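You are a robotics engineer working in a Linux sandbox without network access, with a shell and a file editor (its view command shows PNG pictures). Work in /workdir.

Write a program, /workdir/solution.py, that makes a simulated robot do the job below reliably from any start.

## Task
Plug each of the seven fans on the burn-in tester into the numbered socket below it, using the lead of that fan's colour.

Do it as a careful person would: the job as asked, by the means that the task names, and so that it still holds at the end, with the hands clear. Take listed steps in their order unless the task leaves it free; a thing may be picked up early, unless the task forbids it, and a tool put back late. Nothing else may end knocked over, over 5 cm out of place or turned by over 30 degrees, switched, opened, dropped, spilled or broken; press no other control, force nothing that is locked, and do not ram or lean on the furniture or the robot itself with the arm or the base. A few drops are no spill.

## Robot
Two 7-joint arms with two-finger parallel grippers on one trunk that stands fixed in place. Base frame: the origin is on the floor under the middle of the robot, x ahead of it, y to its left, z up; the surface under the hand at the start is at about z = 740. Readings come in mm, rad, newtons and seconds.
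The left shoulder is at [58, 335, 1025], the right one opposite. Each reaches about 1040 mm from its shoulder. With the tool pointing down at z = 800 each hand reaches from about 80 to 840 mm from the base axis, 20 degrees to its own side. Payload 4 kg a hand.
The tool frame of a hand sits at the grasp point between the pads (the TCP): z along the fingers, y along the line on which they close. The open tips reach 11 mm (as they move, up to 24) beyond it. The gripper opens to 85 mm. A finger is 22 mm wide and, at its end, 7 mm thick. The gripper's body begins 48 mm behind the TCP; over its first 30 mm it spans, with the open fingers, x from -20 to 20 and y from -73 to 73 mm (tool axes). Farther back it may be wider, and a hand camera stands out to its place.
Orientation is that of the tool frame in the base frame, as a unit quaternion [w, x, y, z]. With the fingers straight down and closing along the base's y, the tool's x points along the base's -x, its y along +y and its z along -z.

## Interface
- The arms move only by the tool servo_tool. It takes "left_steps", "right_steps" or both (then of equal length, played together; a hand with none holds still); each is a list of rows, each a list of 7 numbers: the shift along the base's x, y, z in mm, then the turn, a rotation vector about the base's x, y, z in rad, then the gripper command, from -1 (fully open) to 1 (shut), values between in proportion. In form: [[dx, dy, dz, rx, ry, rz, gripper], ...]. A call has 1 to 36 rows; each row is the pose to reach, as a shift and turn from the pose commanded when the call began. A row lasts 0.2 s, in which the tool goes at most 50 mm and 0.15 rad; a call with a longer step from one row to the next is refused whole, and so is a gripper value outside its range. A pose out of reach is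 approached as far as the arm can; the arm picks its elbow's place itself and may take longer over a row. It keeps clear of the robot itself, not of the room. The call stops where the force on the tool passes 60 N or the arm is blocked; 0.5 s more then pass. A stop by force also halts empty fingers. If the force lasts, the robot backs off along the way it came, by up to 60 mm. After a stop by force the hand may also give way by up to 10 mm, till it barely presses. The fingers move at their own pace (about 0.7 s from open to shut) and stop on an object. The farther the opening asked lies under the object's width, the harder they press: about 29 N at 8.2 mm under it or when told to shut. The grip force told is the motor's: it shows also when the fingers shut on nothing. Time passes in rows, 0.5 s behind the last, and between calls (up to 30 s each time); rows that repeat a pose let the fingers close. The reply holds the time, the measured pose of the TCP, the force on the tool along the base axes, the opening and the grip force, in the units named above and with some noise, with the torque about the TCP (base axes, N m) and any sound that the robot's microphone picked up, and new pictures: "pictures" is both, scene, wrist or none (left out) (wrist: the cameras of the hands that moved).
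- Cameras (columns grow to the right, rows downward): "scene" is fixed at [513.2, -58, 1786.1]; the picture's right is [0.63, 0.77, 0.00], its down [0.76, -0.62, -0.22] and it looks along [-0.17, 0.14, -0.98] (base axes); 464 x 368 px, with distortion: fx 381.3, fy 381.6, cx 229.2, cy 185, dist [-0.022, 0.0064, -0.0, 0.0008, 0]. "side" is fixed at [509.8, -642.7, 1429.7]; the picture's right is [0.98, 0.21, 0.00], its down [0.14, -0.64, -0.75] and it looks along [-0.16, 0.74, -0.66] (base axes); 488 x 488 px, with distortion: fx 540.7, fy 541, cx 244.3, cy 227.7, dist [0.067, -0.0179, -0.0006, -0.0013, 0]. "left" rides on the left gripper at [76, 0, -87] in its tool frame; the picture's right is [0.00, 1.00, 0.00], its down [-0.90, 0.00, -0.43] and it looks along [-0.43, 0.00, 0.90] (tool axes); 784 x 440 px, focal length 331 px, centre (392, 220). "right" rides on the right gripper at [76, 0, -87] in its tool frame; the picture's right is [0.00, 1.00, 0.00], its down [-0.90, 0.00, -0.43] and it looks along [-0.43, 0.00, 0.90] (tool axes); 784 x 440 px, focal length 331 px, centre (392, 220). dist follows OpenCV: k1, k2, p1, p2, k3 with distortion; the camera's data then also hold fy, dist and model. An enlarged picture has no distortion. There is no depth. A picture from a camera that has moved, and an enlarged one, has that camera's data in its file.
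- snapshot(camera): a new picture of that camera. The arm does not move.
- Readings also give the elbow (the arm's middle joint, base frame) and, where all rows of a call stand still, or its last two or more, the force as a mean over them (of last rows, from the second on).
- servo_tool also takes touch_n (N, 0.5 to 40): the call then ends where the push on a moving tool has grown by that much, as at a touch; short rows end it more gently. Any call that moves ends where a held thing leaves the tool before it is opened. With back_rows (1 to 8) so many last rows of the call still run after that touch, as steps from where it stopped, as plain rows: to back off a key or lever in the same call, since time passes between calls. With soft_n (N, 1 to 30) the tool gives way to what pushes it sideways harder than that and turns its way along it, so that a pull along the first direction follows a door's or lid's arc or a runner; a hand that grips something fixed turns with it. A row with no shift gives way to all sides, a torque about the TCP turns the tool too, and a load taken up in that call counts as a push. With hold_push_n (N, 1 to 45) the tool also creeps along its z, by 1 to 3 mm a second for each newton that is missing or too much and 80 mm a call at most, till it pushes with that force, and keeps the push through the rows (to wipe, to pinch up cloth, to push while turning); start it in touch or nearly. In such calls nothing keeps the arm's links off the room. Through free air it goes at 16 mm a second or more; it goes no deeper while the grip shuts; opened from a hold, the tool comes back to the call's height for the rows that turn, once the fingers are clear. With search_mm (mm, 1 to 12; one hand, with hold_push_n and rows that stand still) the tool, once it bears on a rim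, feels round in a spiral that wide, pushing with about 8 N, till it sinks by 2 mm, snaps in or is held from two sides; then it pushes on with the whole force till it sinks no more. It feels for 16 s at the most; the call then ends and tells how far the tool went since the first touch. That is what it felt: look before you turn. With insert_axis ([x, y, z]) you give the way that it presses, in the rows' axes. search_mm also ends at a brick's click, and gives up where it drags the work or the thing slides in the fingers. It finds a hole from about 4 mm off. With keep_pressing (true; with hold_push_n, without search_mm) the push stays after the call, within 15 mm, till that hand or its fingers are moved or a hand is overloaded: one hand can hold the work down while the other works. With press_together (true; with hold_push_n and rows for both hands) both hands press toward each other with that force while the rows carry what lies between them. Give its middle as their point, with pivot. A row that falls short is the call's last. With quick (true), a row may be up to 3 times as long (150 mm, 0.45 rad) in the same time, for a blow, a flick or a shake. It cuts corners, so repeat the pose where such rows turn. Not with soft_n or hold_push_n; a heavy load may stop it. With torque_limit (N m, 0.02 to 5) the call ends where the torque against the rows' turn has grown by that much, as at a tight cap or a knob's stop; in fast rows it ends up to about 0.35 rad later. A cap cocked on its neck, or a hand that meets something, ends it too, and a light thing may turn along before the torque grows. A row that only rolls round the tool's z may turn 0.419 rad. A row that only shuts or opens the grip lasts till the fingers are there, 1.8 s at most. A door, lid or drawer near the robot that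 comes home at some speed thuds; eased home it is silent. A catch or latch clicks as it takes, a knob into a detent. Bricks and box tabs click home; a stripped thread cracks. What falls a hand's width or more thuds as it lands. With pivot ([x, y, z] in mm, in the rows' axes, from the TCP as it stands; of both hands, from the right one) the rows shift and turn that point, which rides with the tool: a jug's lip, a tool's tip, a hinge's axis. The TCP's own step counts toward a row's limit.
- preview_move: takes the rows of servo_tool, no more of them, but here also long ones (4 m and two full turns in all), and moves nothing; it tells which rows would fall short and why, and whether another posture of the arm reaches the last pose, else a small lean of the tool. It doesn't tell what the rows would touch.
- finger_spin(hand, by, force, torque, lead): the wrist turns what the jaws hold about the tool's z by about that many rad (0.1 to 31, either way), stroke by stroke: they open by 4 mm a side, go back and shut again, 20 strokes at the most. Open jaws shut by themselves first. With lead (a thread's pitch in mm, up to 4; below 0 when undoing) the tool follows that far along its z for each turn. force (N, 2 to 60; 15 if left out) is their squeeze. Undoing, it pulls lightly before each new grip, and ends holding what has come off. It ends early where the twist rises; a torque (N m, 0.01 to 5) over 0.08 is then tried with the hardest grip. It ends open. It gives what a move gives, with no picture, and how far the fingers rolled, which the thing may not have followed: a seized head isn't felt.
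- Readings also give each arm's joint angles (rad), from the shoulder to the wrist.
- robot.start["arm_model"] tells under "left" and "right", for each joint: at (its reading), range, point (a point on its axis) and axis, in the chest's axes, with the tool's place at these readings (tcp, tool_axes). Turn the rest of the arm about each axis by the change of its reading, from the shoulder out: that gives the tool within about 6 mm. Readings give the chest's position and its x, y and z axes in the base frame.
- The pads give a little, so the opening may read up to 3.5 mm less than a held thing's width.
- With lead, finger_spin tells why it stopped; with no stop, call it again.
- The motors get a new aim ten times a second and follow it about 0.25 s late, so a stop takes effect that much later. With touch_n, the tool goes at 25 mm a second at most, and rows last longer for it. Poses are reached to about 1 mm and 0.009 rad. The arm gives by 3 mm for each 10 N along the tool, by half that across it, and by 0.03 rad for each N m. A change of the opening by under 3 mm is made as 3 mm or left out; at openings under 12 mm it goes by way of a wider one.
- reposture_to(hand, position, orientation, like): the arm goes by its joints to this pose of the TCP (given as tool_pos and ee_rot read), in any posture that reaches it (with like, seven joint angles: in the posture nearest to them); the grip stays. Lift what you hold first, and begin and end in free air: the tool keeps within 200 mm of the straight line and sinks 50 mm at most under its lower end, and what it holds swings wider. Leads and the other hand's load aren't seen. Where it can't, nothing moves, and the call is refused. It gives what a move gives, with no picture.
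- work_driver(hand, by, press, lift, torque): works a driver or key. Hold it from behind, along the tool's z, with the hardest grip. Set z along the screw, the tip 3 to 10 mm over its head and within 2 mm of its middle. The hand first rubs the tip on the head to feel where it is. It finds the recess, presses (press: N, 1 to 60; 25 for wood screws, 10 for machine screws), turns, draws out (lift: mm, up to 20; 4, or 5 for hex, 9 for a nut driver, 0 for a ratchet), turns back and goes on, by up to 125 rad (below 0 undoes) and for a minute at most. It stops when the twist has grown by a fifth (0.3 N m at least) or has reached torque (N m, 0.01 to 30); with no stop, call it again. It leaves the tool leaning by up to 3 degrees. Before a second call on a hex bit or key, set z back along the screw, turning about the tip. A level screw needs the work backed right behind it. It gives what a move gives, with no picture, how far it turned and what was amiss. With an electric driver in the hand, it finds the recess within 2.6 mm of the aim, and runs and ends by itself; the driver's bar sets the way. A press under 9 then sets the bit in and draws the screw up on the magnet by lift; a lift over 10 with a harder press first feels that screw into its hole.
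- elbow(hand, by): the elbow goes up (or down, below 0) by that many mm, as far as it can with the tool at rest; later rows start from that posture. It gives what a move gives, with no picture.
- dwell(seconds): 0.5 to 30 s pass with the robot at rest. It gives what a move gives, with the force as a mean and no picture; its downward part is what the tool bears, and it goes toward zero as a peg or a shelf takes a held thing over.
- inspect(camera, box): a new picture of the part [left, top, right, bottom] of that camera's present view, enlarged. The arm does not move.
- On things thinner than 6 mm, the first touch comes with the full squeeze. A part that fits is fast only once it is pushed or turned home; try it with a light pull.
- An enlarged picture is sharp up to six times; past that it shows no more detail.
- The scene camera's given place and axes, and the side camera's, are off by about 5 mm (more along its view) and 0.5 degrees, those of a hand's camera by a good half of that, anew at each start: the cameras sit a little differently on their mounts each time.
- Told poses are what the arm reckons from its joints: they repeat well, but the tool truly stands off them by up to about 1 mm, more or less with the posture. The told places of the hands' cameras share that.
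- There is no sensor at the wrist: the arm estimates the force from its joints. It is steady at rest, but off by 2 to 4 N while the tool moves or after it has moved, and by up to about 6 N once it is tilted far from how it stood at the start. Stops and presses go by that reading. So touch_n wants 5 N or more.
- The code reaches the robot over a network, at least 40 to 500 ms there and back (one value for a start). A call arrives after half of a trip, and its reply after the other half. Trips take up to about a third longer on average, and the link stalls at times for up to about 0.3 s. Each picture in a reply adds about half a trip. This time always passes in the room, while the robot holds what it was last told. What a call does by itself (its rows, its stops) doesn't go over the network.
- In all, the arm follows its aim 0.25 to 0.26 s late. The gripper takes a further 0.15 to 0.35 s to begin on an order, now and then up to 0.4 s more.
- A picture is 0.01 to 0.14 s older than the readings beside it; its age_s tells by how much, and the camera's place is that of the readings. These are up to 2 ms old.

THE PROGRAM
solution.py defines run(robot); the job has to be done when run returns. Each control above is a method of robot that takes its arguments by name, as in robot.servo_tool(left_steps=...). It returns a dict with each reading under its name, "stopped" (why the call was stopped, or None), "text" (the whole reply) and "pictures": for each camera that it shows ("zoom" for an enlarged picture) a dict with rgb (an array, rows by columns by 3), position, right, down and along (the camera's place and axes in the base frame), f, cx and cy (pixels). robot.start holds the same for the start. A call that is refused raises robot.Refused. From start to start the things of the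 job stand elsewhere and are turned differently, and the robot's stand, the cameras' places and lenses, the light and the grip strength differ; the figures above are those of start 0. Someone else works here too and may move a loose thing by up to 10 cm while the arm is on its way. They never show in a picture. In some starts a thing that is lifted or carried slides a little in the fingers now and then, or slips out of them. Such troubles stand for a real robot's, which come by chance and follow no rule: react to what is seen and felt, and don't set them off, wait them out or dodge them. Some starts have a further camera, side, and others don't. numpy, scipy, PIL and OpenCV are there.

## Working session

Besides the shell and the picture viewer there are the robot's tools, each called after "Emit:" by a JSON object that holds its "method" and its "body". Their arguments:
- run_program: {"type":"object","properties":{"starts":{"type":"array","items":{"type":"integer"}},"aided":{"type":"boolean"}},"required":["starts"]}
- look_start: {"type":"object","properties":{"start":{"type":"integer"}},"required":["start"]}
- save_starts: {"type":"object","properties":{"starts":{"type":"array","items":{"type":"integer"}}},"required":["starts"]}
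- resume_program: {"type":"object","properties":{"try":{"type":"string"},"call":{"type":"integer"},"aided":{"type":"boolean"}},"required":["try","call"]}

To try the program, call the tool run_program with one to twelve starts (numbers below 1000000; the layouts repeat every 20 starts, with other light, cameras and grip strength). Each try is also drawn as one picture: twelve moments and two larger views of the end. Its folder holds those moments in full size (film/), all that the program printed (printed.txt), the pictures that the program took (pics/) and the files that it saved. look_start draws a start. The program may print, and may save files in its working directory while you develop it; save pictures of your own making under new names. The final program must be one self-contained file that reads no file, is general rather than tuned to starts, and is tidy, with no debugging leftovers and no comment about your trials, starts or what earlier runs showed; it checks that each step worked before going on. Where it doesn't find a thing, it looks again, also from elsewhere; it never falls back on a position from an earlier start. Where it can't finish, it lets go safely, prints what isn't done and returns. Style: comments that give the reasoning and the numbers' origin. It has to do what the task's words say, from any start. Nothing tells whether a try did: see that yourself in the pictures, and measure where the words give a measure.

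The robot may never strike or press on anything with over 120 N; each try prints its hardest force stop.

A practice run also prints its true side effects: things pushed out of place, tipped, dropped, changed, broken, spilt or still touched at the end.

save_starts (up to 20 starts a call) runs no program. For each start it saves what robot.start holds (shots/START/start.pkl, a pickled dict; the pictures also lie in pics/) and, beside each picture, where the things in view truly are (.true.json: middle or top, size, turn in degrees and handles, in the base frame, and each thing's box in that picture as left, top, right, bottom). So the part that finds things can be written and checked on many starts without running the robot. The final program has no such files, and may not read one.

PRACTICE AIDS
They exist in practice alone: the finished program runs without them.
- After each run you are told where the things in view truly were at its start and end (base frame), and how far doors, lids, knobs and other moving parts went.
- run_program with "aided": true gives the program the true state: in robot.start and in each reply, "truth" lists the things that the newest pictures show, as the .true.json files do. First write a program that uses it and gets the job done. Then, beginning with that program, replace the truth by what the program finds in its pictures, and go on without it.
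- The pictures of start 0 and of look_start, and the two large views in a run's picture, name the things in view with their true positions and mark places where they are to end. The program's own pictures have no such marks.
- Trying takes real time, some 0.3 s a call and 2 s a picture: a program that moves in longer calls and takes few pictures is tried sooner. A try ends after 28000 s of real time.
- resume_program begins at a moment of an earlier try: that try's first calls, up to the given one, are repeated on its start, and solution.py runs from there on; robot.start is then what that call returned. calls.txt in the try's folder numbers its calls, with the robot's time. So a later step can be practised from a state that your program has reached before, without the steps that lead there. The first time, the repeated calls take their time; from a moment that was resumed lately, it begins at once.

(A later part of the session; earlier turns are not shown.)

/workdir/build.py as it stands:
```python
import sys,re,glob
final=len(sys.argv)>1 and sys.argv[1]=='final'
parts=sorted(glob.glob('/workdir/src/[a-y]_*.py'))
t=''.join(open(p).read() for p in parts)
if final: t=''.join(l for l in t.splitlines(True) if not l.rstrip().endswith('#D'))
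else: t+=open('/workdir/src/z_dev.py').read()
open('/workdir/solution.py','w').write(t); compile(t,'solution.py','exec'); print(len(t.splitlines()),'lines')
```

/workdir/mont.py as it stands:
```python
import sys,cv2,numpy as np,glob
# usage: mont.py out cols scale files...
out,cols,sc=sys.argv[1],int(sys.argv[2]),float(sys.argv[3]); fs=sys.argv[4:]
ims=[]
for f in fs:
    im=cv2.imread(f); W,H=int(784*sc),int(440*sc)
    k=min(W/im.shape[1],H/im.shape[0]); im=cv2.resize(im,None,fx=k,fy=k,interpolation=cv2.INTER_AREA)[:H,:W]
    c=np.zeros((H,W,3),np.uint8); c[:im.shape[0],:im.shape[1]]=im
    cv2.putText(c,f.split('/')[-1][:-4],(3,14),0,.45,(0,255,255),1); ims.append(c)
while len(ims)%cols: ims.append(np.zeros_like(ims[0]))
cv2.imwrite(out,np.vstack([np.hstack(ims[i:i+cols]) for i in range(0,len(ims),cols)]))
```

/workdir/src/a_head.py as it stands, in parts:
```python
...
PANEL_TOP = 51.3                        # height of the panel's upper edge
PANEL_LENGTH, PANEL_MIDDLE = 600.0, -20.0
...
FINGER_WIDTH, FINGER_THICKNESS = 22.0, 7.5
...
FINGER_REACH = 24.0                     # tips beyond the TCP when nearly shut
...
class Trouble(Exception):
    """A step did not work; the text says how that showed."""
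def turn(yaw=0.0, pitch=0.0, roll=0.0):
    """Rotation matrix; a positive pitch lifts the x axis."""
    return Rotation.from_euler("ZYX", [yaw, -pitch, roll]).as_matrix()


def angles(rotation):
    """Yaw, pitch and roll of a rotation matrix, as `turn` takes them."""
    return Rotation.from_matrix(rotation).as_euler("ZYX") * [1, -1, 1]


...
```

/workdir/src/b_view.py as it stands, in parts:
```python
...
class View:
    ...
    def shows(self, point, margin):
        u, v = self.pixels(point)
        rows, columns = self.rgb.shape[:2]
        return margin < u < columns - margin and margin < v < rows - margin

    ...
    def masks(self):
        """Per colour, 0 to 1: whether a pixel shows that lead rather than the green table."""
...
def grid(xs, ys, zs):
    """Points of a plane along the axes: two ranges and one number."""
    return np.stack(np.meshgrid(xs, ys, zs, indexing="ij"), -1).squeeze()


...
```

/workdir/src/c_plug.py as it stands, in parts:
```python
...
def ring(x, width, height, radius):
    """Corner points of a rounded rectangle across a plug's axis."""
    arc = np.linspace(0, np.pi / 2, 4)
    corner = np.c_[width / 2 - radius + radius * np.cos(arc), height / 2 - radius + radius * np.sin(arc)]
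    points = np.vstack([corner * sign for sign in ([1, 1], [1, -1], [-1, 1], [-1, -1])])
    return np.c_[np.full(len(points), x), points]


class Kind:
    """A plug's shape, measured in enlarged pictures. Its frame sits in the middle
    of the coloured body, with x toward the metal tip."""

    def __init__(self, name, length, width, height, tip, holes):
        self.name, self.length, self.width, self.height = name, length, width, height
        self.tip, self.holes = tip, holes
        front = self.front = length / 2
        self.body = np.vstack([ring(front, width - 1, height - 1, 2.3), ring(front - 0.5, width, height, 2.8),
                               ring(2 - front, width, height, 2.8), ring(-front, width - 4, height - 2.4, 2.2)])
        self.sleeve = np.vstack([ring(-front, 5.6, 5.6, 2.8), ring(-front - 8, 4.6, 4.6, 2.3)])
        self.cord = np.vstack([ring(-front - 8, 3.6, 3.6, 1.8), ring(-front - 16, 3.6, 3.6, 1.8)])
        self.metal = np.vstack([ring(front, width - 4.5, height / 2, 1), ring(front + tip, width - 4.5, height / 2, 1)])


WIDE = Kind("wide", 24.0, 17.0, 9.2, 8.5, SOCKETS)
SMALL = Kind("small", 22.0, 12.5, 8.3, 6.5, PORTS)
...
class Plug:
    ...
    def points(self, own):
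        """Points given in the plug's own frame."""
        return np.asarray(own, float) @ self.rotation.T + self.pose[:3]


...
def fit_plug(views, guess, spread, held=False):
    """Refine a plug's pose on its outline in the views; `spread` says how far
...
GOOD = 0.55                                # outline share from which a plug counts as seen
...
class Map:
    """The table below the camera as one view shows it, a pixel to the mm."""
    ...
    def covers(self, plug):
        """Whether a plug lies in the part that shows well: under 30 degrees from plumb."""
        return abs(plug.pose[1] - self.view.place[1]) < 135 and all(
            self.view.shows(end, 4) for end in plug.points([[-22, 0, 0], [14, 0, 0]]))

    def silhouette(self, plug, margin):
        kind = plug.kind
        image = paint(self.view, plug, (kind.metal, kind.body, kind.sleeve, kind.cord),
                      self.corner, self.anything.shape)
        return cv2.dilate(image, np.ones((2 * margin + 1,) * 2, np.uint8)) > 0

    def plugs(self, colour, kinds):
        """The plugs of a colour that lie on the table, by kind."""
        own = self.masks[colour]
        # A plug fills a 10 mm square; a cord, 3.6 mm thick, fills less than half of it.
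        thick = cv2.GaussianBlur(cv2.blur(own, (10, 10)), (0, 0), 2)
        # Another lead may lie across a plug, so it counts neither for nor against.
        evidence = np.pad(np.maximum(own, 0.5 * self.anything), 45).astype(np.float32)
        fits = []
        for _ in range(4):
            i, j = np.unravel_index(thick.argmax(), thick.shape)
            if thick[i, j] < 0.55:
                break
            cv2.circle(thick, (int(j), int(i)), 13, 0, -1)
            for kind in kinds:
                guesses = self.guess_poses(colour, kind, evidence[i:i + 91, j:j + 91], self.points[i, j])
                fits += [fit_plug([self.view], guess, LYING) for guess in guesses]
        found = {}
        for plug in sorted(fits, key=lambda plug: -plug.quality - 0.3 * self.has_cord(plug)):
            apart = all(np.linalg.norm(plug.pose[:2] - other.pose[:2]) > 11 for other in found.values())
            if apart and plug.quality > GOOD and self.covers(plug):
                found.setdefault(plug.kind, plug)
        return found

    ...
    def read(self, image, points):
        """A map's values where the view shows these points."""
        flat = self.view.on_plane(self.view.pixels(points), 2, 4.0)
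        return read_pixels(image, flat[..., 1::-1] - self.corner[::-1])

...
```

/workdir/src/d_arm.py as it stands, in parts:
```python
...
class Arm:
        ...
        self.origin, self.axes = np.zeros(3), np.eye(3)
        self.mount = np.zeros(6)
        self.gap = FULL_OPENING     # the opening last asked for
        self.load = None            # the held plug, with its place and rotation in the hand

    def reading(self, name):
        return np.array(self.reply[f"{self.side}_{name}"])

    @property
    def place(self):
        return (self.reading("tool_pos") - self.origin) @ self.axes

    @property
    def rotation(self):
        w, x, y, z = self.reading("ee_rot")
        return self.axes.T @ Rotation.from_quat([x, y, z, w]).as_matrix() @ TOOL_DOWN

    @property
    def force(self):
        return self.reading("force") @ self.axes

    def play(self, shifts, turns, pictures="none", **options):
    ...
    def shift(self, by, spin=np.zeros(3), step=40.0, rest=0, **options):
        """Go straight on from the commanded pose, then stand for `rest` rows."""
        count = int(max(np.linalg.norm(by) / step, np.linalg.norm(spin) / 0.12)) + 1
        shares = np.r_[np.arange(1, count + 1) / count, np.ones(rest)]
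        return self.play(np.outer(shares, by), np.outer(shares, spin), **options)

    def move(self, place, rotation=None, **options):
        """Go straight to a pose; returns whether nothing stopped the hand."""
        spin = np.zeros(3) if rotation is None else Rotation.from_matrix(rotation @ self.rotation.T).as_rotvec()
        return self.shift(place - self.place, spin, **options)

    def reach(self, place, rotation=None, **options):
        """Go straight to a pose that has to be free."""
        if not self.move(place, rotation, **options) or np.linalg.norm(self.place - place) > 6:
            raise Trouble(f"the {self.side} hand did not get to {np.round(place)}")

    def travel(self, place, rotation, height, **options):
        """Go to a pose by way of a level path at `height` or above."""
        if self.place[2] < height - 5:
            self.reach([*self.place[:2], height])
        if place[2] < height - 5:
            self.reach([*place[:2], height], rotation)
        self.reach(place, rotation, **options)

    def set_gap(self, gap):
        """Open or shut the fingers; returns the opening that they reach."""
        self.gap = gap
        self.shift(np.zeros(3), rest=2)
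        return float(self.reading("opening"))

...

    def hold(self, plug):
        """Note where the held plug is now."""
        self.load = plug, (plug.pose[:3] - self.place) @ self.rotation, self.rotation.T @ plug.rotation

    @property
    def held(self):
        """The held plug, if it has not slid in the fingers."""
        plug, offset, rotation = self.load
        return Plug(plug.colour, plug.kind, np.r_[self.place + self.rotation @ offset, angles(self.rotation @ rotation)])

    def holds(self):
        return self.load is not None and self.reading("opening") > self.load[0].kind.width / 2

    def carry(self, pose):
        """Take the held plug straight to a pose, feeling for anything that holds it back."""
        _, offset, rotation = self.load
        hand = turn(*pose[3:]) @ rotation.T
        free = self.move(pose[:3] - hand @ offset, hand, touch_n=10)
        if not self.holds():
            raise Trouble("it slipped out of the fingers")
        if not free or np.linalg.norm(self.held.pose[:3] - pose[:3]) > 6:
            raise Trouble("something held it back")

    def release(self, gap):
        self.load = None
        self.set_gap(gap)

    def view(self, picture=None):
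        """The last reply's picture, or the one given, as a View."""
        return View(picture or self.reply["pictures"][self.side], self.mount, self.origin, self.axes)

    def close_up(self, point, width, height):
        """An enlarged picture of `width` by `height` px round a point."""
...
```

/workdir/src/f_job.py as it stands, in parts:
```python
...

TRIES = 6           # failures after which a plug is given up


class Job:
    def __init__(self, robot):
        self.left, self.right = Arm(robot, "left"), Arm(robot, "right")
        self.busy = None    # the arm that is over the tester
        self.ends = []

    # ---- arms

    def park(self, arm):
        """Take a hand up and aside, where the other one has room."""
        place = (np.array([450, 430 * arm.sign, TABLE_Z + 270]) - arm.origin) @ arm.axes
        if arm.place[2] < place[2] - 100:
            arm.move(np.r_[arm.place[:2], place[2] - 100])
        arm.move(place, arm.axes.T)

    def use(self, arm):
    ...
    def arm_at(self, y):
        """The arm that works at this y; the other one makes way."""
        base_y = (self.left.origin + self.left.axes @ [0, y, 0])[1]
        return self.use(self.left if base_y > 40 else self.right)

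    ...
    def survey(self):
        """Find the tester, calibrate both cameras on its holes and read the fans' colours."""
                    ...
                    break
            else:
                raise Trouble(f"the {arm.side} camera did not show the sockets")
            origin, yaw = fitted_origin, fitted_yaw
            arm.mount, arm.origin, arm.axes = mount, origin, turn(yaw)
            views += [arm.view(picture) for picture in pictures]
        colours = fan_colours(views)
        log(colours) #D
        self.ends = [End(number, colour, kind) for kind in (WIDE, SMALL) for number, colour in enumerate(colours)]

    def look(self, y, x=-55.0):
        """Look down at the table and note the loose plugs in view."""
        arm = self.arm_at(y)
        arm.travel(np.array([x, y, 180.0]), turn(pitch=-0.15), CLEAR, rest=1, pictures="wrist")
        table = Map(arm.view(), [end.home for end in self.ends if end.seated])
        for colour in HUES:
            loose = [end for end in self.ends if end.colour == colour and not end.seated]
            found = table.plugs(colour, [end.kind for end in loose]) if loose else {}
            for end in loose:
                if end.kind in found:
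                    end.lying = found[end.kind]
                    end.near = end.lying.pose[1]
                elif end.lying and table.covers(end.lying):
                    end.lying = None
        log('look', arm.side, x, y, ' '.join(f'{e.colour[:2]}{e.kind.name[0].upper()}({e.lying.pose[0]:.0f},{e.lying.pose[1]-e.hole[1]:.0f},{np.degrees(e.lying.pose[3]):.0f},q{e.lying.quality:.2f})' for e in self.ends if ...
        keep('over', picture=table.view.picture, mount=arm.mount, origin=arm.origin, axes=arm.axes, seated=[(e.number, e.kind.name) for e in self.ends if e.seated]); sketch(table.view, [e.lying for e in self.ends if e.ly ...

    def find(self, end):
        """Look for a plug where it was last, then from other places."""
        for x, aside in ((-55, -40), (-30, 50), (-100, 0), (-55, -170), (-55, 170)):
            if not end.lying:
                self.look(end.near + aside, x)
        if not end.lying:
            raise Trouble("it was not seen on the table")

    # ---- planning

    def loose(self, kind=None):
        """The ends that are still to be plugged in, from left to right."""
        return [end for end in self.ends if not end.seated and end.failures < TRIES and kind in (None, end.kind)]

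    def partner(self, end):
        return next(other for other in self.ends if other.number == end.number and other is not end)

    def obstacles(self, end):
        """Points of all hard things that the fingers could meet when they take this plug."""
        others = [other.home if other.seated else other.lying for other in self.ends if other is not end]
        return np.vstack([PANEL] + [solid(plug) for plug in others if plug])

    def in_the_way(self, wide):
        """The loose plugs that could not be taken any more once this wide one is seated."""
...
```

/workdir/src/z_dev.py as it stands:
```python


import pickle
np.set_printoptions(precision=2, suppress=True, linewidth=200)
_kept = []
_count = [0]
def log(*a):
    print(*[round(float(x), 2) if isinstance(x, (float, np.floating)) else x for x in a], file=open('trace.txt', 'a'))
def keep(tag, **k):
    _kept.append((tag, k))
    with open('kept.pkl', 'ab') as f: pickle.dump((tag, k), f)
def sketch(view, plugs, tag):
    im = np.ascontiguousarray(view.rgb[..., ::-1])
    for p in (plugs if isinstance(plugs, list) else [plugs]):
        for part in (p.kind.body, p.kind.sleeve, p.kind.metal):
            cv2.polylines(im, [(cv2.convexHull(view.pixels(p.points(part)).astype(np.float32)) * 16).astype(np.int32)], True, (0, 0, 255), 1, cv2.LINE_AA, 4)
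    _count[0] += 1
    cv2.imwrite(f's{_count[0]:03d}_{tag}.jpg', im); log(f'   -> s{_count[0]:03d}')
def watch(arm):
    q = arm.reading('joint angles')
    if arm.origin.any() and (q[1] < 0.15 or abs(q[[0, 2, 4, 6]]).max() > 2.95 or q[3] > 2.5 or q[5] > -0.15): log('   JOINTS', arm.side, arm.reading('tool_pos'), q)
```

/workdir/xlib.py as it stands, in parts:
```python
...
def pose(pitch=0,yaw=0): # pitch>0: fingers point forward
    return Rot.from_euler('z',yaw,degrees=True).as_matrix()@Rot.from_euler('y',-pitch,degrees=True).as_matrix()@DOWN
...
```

```bash
cd /workdir && ls runs/019_start1/s0{3,2}*look* runs/019_start2/s0{3,4}*look* | tr '\n' ' '; python mont.py v/a.png 2 0.8 $(ls runs/019_start1/s03[0-6]*look* | tail -1) runs/019_start1/s037*.jpg runs/019_start2/s044*.jpg $(ls runs/019_start6/s0*look* | tail -1)
```

```text
runs/019_start1/s022_look.jpg runs/019_start1/s025_look.jpg runs/019_start1/s028_look.jpg runs/019_start2/s032_look.jpg runs/019_start2/s038_look.jpg runs/019_start2/s044_look.jpg runs/019_start2/s048_look.jpg runs/019_start2/s049_look.jpg ls: cannot access 'runs/019_start1/s03*look*': No such file or directory
ls: cannot access 'runs/019_start1/s03[0-6]*look*': No such file or directory
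```

View /workdir/v/a.png

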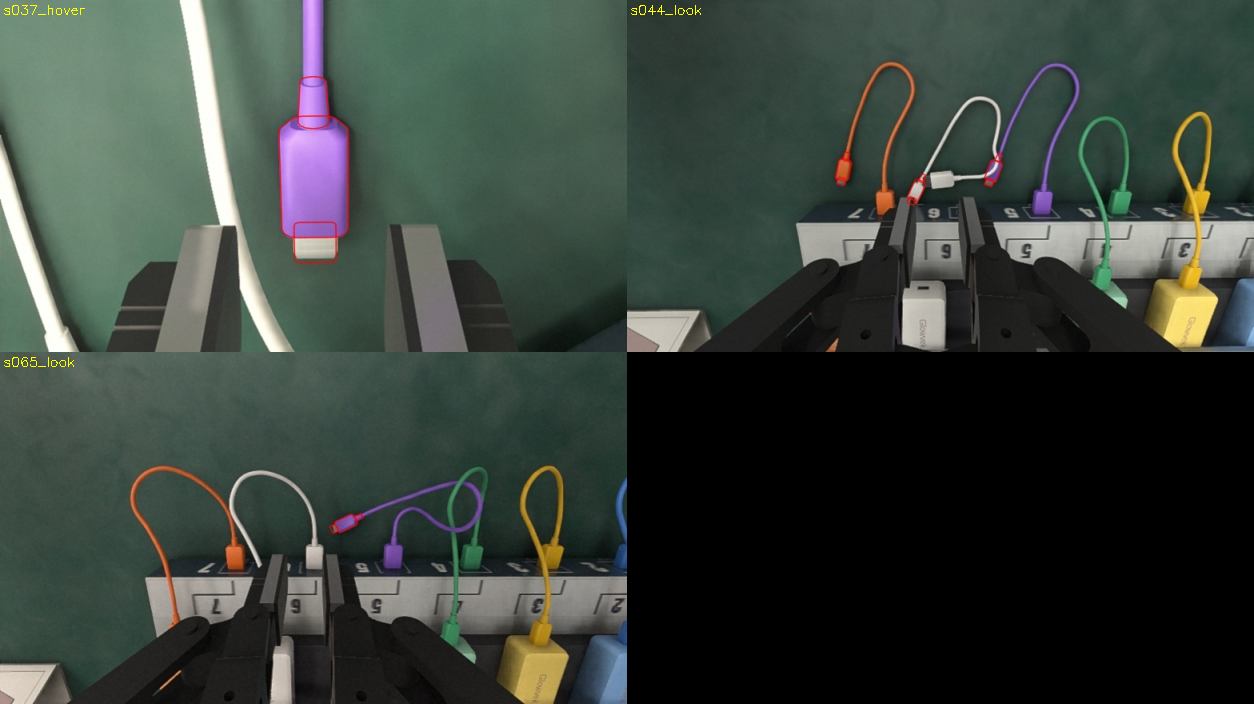

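```bash
cd /workdir && cat > held.py <<'EOF'
import re,sys,glob,numpy as np
np.set_printoptions(precision=2,suppress=True,linewidth=170)
H=[];R=[]
for d in sorted(glob.glob(f'/workdir/runs/{sys.argv[1]}')):
    for l in open(d+'/trace.txt'):
        if l.startswith('====='): cur=re.sub(r'===== the (\w+) plug of the (\w+) lead',r'\2-\1',l.strip())
        v=[np.array(s.split(),float) for s in re.findall(r'\[([-\d. e]+)\]',l)]
        if l.startswith('held'):
            q=float(l.split()[1]); H.append(np.r_[q,v[0]])
            if q<0.5 or abs(v[0][:3]).max()>2 or abs(v[0][3:]).max()>.05: print(d[-7:],cur,'held',q,v[0])
        if l.startswith('rest'):
            if 'True' in l: R.append(v[0])
            if 'True' not in l or abs(v[0][:3]).max()>1.6: print(d[-7:],cur,l.strip()[:90])
print(len(H),'held mean',np.mean(H,0),'sd',np.std(H,0)); print('rest mean',np.mean(R,0),'sd',np.std(R,0))
EOF
python held.py '019_*'
```

```text
_start6 green-small  right 413.9 held 0.28 [0.21 0.78 2.79 0.   0.   0.  ]
_start6 green-small  right 413.9 rest True [-3.27  0.29  0.26  0.01 -0.   -0.01] [-4.3 -2.4 -2.5]
80 held mean [ 0.94  0.02 -0.02  0.34 -0.   -0.01  0.  ] sd [0.14 0.12 0.55 0.64 0.   0.01 0.01]
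rest mean [ 0.1   0.06  0.42 -0.   -0.    0.  ] sd [0.57 0.41 0.38 0.   0.   0.  ]
```

```bash
cd /workdir && grep -A1 'whS(-2' runs/019_start1/trace.txt | cut -c1-200; python mont.py v/a.png 2 0.8 $(grep -A1 'whS(-2' runs/019_start1/trace.txt | grep -o 's0[0-9]*' | head -2 | sed 's|.*|runs/019_start1/&_look.jpg|')
```

```text
look right -100 -214.51 whS(-239,-28,89,q0.72) orS(-86,-29,-55,q1.00)
   -> s047
--
look right -100 -208.88 whS(-239,-129,-91,q0.58)
   -> s060
```

View /workdir/v/a.png

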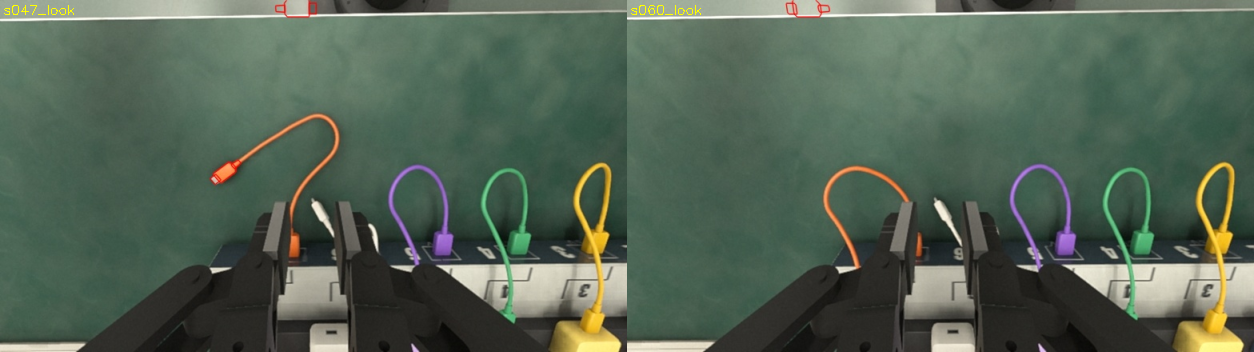

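```bash
cd /workdir && cat > src/e_room.py <<'EOF'
# ---------------------------------------------------- room for the fingers

CLEAR = 150.0       # TCP height at which the fingers pass over the fans (97 high) and the cords
ROOMY = 1.5         # least room asked round the fingers; poses are reached to about 1 mm
MAX_YAW = 1.4       # turned farther, the hand's camera would swing over the fans

PANEL = grid(0.0, np.arange(-1, 1, 0.005) * PANEL_LENGTH / 2 + PANEL_MIDDLE,
             np.linspace(10, PANEL_TOP, 5)).reshape(-1, 3)


@dataclass
class Grip:
    place: np.ndarray
    rotation: np.ndarray
    width: float    # of the part between the pads
    gap: float      # the opening on the way down
    firm: bool      # whether the plug can be pushed home with it

    def room(self, points):
        """The least distance from points to the fingers and the space between them.

        The fingers' outline is measured in pictures. It widens upward, so a grip
        that has room also has it on the way down.
        """
        x, y, z = ((points - self.place) @ self.rotation).T
        height = z + FINGER_REACH
        half_x = np.interp(height, [22, 37, 45], [FINGER_WIDTH / 2, 14, 20])
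        half_y = self.gap / 2 + np.interp(height, [22, 37, 51], [FINGER_THICKNESS, 14, 32])
        return np.max([abs(x) - half_x, abs(y) - half_y, -height], axis=0).min(initial=99)


def grips(plug):
    """Ways to take a plug by its sides, the best first."""
    kind = plug.kind
    backward = np.cos(plug.pose[3]) < 0
    # A seated plug is flush with the face round its hole, so the fingers stay 3 mm behind its front.
    least = FINGER_WIDTH / 2 + 3 - kind.front
    # Tips go down to 1.5 mm over the table, or to 4.4 where a cord lies beside the plug.
    ways = [(back, kind.width, play, 0.0, tips) for tips in (1.5, 4.4)
            for back in (least, least + 3, least + 6) for play in (9, 5)]
    # The fingers square a plug that lies askew between them.
    ways += [(back, kind.width, 11, skew, 1.5) for back in (least, least + 5) for skew in (-0.25, 0.25)]
    # By its rear end or by its sleeve a plug can at least be moved.
    ways += [(back, kind.width, 5, 0.0, 1.5) for back in (kind.front, kind.front + 5)]
    ways += [(kind.front + 12, SLEEVE, 7, 0.0, 1.5)]
    for back, width, play, skew, tips in ways:
        roll = -plug.pose[5] if backward else plug.pose[5]
        rotation = turn(plug.pose[3] + skew + np.pi * backward, 0.0, roll)
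        middle = plug.points([-back, 0, 0])
        # A rolled hand dips one tip; a raised plug is taken at its own height.
        height = max(tips + abs(rotation[2, 1]) * ((width + play) / 2 + FINGER_THICKNESS), middle[2] - 5)
        place = middle + rotation[:, 2] * (FINGER_REACH + height - middle[2])
        yield Grip(place, rotation, width, width + play, firm=back < kind.front and not backward)


def best_grip(plug, hard, cords):
    """The first grip that has room, else the one with most; hard things count first."""
    return max(grips(plug), key=lambda grip: (min(grip.room(hard), ROOMY), min(grip.room(cords), ROOMY)))


def solid(plug):
    """Points along the upper edges of a plug's body, tip and sleeve."""
    kind = plug.kind
    along = np.arange(-kind.front - 8, kind.front + kind.tip, 2.0)
    half = np.where(along < -kind.front, SLEEVE, np.where(along > kind.front, kind.width - 4.5, kind.width)) / 2
    return plug.points(np.vstack([np.c_[along, half * side, np.minimum(half, kind.height / 2)] for side in (-1, 0, 1)]))


class End:
    """One end of a lead, and what is known of it."""

    def __init__(self, number, colour, kind):
        self.colour, self.kind, self.hole = colour, kind, kind.holes[number]
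        self.home = Plug(colour, kind, np.r_[self.hole - [kind.front, 0, 0], 0, 0, 0])
        self.seated = False
        self.lying = None           # the loose plug, as last seen
        self.near = self.hole[1]    # the y at which to look for it first

    def __str__(self):
        return f"the {self.kind.name} plug of the {self.colour} lead"


class Lead:
    def __init__(self, number, colour):
        self.number, self.colour = number, colour
        self.wide, self.small = self.ends = End(number, colour, WIDE), End(number, colour, SMALL)
        self.failures = 0
        self.moves = 0      # how often one of its plugs was only laid elsewhere

    @property
    def loose(self):
        return [end for end in self.ends if not end.seated]


EOF
python - <<'EOF'
p='/workdir/src/c_plug.py'; t=open(p).read()
t=t.replace('''class Kind:
''','''SLEEVE = 5.6    # thickness of the sleeve between a plug's body and its cord


class Kind:
''').replace("ring(-front, 5.6, 5.6, 2.8)","ring(-front, SLEEVE, SLEEVE, 2.8)")
t=t.replace("self.view.shows(end, 4) for end","self.view.shows(end, 14) for end")
t=t.replace('''    def plugs(self, colour, kinds):''','''    def cords(self, colours, plug):
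        """Points of whatever of these leads lies on the table, but for one plug."""
        shown = np.max([self.masks[colour] for colour in colours], axis=0) > 0.6
        return self.points[shown & ~self.silhouette(plug, 2)] * [1, 1, 0.6]

    def plugs(self, colour, kinds):''')
open(p,'w').write(t)

p='/workdir/src/d_arm.py'; t=open(p).read()
a=t.index('    def hold('); b=t.index('    def view(')
t=t[:a]+'''    def hold(self, plug):
        """Note where the held plug is now."""
        self.load = plug, (plug.pose[:3] - self.place) @ self.rotation, self.rotation.T @ plug.rotation

    @property
    def held(self):
        """The held plug, if it has not slid in the fingers."""
        plug, offset, rotation = self.load
        return Plug(plug.colour, plug.kind, np.r_[self.place + self.rotation @ offset, angles(self.rotation @ rotation)])

    def holds(self):
        return self.load is not None and self.reading("opening") > 2

    def carry(self, pose):
        """Take the held plug straight to a pose, feeling for anything that holds it back."""
        _, offset, rotation = self.load
        hand = turn(*pose[3:]) @ rotation.T
        free = self.move(pose[:3] - hand @ offset, hand, touch_n=10)
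        if not self.holds():
            raise Trouble("it slipped out of the fingers")
        if not free or np.linalg.norm(self.held.pose[:3] - pose[:3]) > 6:
            raise Trouble("something held it back")

    def release(self):
        """Open the fingers by 4.5 mm a side, little enough to spare the neighbours."""
        self.load = None
        self.set_gap(max(float(self.reading("opening")) + 9, 14))

'''+t[b:]
open(p,'w').write(t)

p='/workdir/src/f_job.py'; t=open(p).read()
t=t.replace('''TRIES = 6           # failures after which a plug is given up
''','''TRIES = 10          # failures after which a lead is given up
LAG = 42.0          # how far one plug may go ahead before the cord splays the other
FRONT = -52.0       # the x at which a plug waits before the panel, with room for the turned hand
''')
t=t.replace('''        self.ends = []
''','''        self.leads = []
        self.table = None   # the map of the last look
''')
t=t.replace('''        self.ends = [End(number, colour, kind) for kind in (WIDE, SMALL) for number, colour in enumerate(colours)]
''','''        self.leads = [Lead(number, colour) for number, colour in enumerate(colours)]
''')
t=t.replace('''    # ---- arms
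''','''    @property
    def ends(self):
        return [end for lead in self.leads for end in lead.ends]

    # ---- arms
''')
a=t.index('    def look(')
t=t[:a]+'''    def look(self, y, x=-55.0):
        """Look down at the table and note the loose plugs in view."""
        arm = self.arm_at(y)
        arm.travel(np.array([x, y, 180.0]), turn(pitch=-0.15), CLEAR, rest=1, pictures="wrist")
        self.table = Map(arm.view(), [end.home for end in self.ends if end.seated])
        for lead in self.leads:
            found = self.table.plugs(lead.colour, [end.kind for end in lead.loose]) if lead.loose else {}
            for end in lead.loose:
                if end.kind in found:
                    end.lying = found[end.kind]
                    end.near = end.lying.pose[1]
                elif end.lying and self.table.covers(end.lying):
                    end.lying = None
        log('look', arm.side, x, y, ' '.join(f'{e.colour[:2]}{e.kind.name[0].upper()}({e.lying.pose[0]:.0f},{e.lying.pose[1]-e.hole[1]:.0f},{np.degrees(e.lying.pose[3]):.0f},q{e.lying.quality:.2f})' for e in self.ends if e.lying and not e.seated and self.table.covers(e.lying))) #D
        keep('over', picture=self.table.view.picture, mount=arm.mount, origin=arm.origin, axes=arm.axes, seated=[(e.colour, e.kind.name) for e in self.ends if e.seated]); sketch(self.table.view, [e.lying for e in self.ends if e.lying and not e.seated], 'look') #D

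    def find(self, lead):
        """Look afresh for a lead's loose plugs: where they were last, then from other places."""
        for end in lead.loose:
            end.lying = None
        y = np.mean([end.near for end in lead.loose])
        for x, aside in ((-55, 0), (-30, -50), (-100, 50), (-55, -170), (-55, 170)):
            self.look(y + aside, x)
            if all(end.lying for end in lead.loose):
                return
        raise Trouble("it was not seen on the table")

    # ---- planning

    def next_lead(self):
        """The lead to work on. A finished lead arches over its lane, from its socket to its
        port, and bars the fingers from the table there. So free lanes come first."""
        def hindrance(lead):
            others = [end.lying.pose for other in self.leads if other is not lead for end in other.loose if end.lying]
            middle = lead.wide.hole[1] - 20
            return lead.failures // 2, sum(max(min(55 - abs(y - middle), x + 150), 0) for x, y, *_ in others)

        return min((lead for lead in self.leads if lead.loose and lead.failures < TRIES), key=hindrance, default=None)

    def obstacles(self, end):
        """Points of all hard things that the fingers could meet when they take this plug."""
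        others = [other.home if other.seated else other.lying for other in self.ends if other is not end]
        return np.vstack([PANEL] + [solid(plug) for plug in others if plug])

    def cords(self, plug, own=True):
        """Points of the cords on the table round a plug."""
        colours = [lead.colour for lead in self.leads if lead.loose and (own or lead.colour != plug.colour)]
        return self.table.cords(colours, plug) if colours else np.zeros((0, 3))

    def free_spot(self, end, x):
        """A place for a plug before its hole, near x, and the room that the fingers have there."""
        hard, cords = self.obstacles(end), self.cords(end.lying, own=False)
        spots = []
        for along, across in sorted(grid(np.arange(-30, 7, 6), np.arange(-6, 10, 3), 0)[..., :2].reshape(-1, 2),
                                    key=lambda by: abs(by[0]) + 2 * abs(by[1])):
            spot = Plug(end.colour, end.kind, np.array([x + along, end.hole[1] + across, end.kind.height / 2, 0, 0, 0]))
            grip = next(grips(spot))
            spots.append((min(grip.room(hard), 2 * ROOMY), min(grip.room(cords), 0), spot))
        room, _, spot = max(spots, key=lambda rated: rated[:2])
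        return spot, room

    def next_move(self, lead):
        """The plug to take next, and where to lay it; None for into its hole.

        The wide plug goes in first, since its cord would drag the other one against the
        panel. The cord is springy: when one plug goes far ahead, the other is splayed into
        the next lane. So a lead that lies far back or aside is first walked to its socket.
        """
        wide, small = lead.ends
        if len(lead.loose) == 1:
            return lead.loose[0], None
        (wide_x, wide_y), (small_x, small_y) = (end.lying.pose[:2] - [0, wide.hole[1]] for end in lead.ends)
        beside = small_y < -28      # the small plug is clear of the socket and the cord to come
        if beside and small_x > FRONT - 14 or lead.moves >= 6:
            return wide, None
        moves = []
        if wide_y > -15:            # else the cords would cross
            moves.append((small, min(wide_x + LAG, FRONT)))
        if beside:
            moves.append((wide, min(small_x + LAG, FRONT)))
        for end, x in moves:
            spot, room = self.free_spot(end, x)
            if room >= ROOMY and np.linalg.norm(spot.pose[:2] - end.lying.pose[:2]) > 12:
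                if not (end is small and beside and small_x > wide_x + LAG / 2):
                    return end, spot
        return wide, None

    # ---- handling

    def measure_lying(self, arm, end):
        """Fit a loose plug in a close-up. A cord may hold it up, somewhere along the line of the last look."""
        seen, far = end.lying, self.table.view
        near = arm.close_up(seen.pose[:3], 160, 130)
        fits = [fit_plug([near], seen, [3, 3, 0.6, 0.2, 0.08, 0.15])]
        if fits[0].quality < 0.8:
            ray = np.r_[(far.place - seen.pose[:3]) / (far.place[2] - seen.pose[2]), 0, 0, 0]
            fits += [fit_plug([near, far], Plug(seen.colour, seen.kind, seen.pose + rise * ray), [3, 3, 3, 0.3, 0.4, 0.6])
                     for rise in (0, 4, 8, 13, 19, 26)]
        plug = max(fits, key=lambda plug: plug.quality + 0.1 * (plug is fits[0]))
        log('hover', plug.quality, plug.pose, np.array([f.quality for f in fits[1:]]) if len(fits) > 1 else ''); sketch(near, plug, 'hover'); keep('hover', picture=near.picture, mount=arm.mount, origin=arm.origin, axes=arm.axes, guess=seen.pose, kind=end.kind.name, colour=end.colour) #D
        if plug.quality < GOOD:
            raise Trouble("it was not where it had been seen")
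        return plug

    def pick(self, arm, end):
        """Take a loose plug. Returns the grip."""
        hard, cords = self.obstacles(end), self.cords(end.lying)
        grip = best_grip(end.lying, hard, cords)
        arm.gap = grip.gap
        arm.travel(np.r_[grip.place[:2], 125], grip.rotation, 125)
        arm.reach(grip.place + [0, 0, 40], grip.rotation, rest=1, touch_n=8)
        plug = self.measure_lying(arm, end)
        grip = best_grip(plug, hard, cords)
        log('grip', (grip.place - plug.pose[:3]) @ grip.rotation, angles(grip.rotation), grip.gap, grip.firm, grip.room(hard), grip.room(cords)) #D
        arm.gap = grip.gap
        arm.reach(grip.place + [0, 0, 14], grip.rotation, touch_n=8)
        if not arm.move(grip.place, grip.rotation, touch_n=7, step=3):
            log('touched', arm.place - grip.place, arm.force) #D
            # A cord on the table is 3.6 mm thick; the pads still reach the plug from on top of it.
            if arm.place[2] > grip.place[2] + 3.5:
                raise Trouble("the fingers met something on their way down")
            arm.shift(np.array([0, 0, 1.0]))
        opening = arm.set_gap(0)
        log('shut', opening, arm.place - grip.place, arm.force) #D
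        if abs(opening - grip.width) > 1.5:
            raise Trouble(f"the fingers shut to {opening:.1f} mm")
        # The fingers have drawn the plug into their middle and squared it.
        plug.pose[3] += np.arctan(np.tan(angles(arm.rotation)[0] - plug.pose[3]))
        plug.pose[:3] -= arm.rotation[:, 1] * ((plug.pose[:3] - arm.place) @ arm.rotation[:, 1])
        arm.hold(plug)
        return grip

    def carry_over(self, arm, pose, height):
        """Take the held plug to a pose by way of a level path at `height`, away from the panel."""
        now = arm.held.pose
        arm.carry(np.r_[min(now[0], -45), now[1], max(height, now[2]), now[3:]])
        arm.carry(np.r_[pose[:2], height, pose[3:]])
        if pose[2] != height:
            arm.carry(pose)

    def lay_down(self, arm, spot):
        """Lay the held plug on a spot, pointing at the panel as far as the wrist turns."""
        hand_yaw, yaw = angles(arm.rotation)[0], arm.held.pose[3]
        yaw += np.clip(hand_yaw - yaw, -MAX_YAW, MAX_YAW) - hand_yaw
        log('lay', spot.pose[:2], yaw) #D
        # At 20 mm the fingertips pass over other plugs; at 45 over seated ones too.
        far = abs(spot.pose[1] - arm.held.pose[1]) > 30
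        self.carry_over(arm, np.r_[spot.pose[:2], 20, yaw, 0, 0], 45 if far else 20)
        arm.move(arm.place + [0, 0, spot.pose[2] + 0.5 - arm.held.pose[2]], touch_n=6, step=3)
        arm.release()

    def plug_in(self, arm, end):
        kind = end.kind
        # The plug is measured over the dark table, where every colour shows.
        self.carry_over(arm, np.r_[-45, end.hole[1:], 0, 0, 0], max(end.hole[2], 45))
        guess = arm.held
        view = arm.close_up(guess.pose[:3], 130, 130)
        plug = fit_plug([view], guess, [0.7, 2, 3, 0.04, 0.06, 0.06], held=True)
        log('held', plug.quality, plug.pose - guess.pose); sketch(view, plug, 'held') #D
        keep('held', picture=view.picture, mount=arm.mount, origin=arm.origin, axes=arm.axes, guess=guess.pose, kind=kind.name, colour=guess.colour, place=arm.place, rotation=arm.rotation) #D
        if plug.quality > GOOD:
            arm.hold(plug)
        before = end.home.pose - [kind.tip + 3, 0, 0, 0, 0, 0]
        arm.carry(before - [3, 0, 0, 0, 0, 0])
        arm.carry(before)
        start = arm.place
        log('start', arm.held.pose - before) #D
        sent = 0
        for by in (9, 3, 3, 3, 3, 3, 3, 3):
            arm.shift(np.array([by, 0, 0]), step=2)
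            sent += by
            log('   push', sent, arm.place - start, arm.force, arm.reply.get('heard')) #D
            if arm.reply.get("heard") or arm.force[0] < -32:
                break
        snapped = arm.reply.get("heard") == "snap"
        arm.shift(np.array([arm.place[0] - start[0] - sent, 0, 0]), step=3)
        log('rest', snapped, arm.held.pose - end.home.pose, arm.force) #D
        keep('seated', snap=snapped, place=arm.place, rotation=arm.rotation) #D
        if not snapped:
            arm.move(start)
            raise Trouble("it did not snap in")
        arm.release()
        end.seated = True

    def let_go(self, arm, end):
        """After a failure: lay down what the hand still holds, and open it."""
        if arm.holds():
            try:
                self.lay_down(arm, self.free_spot(end, FRONT)[0])
            except Trouble as trouble:
                log('let go:', trouble) #D
                arm.move(np.r_[arm.place[:2], FINGER_REACH + 2], touch_n=7)
        if arm.gap == 0:
            arm.release()

    def work_on(self, lead):
        """Do one step with a lead: lay one of its plugs elsewhere or plug it in."""
        self.find(lead)
        end, spot = self.next_move(lead)
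        arm = self.arm_at(lead.wide.hole[1] - 20)
        log('=====', end, 'MOVE' if spot else '', arm.side, arm.reply['time']) #D
        try:
            if not self.pick(arm, end).firm and not spot:
                spot = self.free_spot(end, FRONT)[0]
            if spot:
                lead.moves += 1
                lead.failures += lead.moves > 8
                self.lay_down(arm, spot)
                end.near = spot.pose[1]
            else:
                self.plug_in(arm, end)
        except Trouble as trouble:
            log('TROUBLE', end, trouble, str(arm.reply['stopped'])[:70]) #D
            self.let_go(arm, end)
            raise

    def run(self):
        self.survey()
        for y in (-220, 0, 200):
            self.look(y)
        while lead := self.next_lead():
            try:
                while lead.loose and lead.failures < TRIES:
                    self.work_on(lead)
            except Trouble as trouble:
                print(f"Trouble with the {lead.colour} lead: {trouble}.")
                if 'not seen' in str(trouble): log('TROUBLE', lead.colour, trouble) #D
                lead.failures += 1
        self.park(self.busy)
        log('END', [str(e) for e in self.ends if not e.seated], self.busy.reply['time']) #D


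def run(robot):
    Job(robot).run()


'''
open(p,'w').write(t)
EOF
python build.py
```

```text
1038 lines
```

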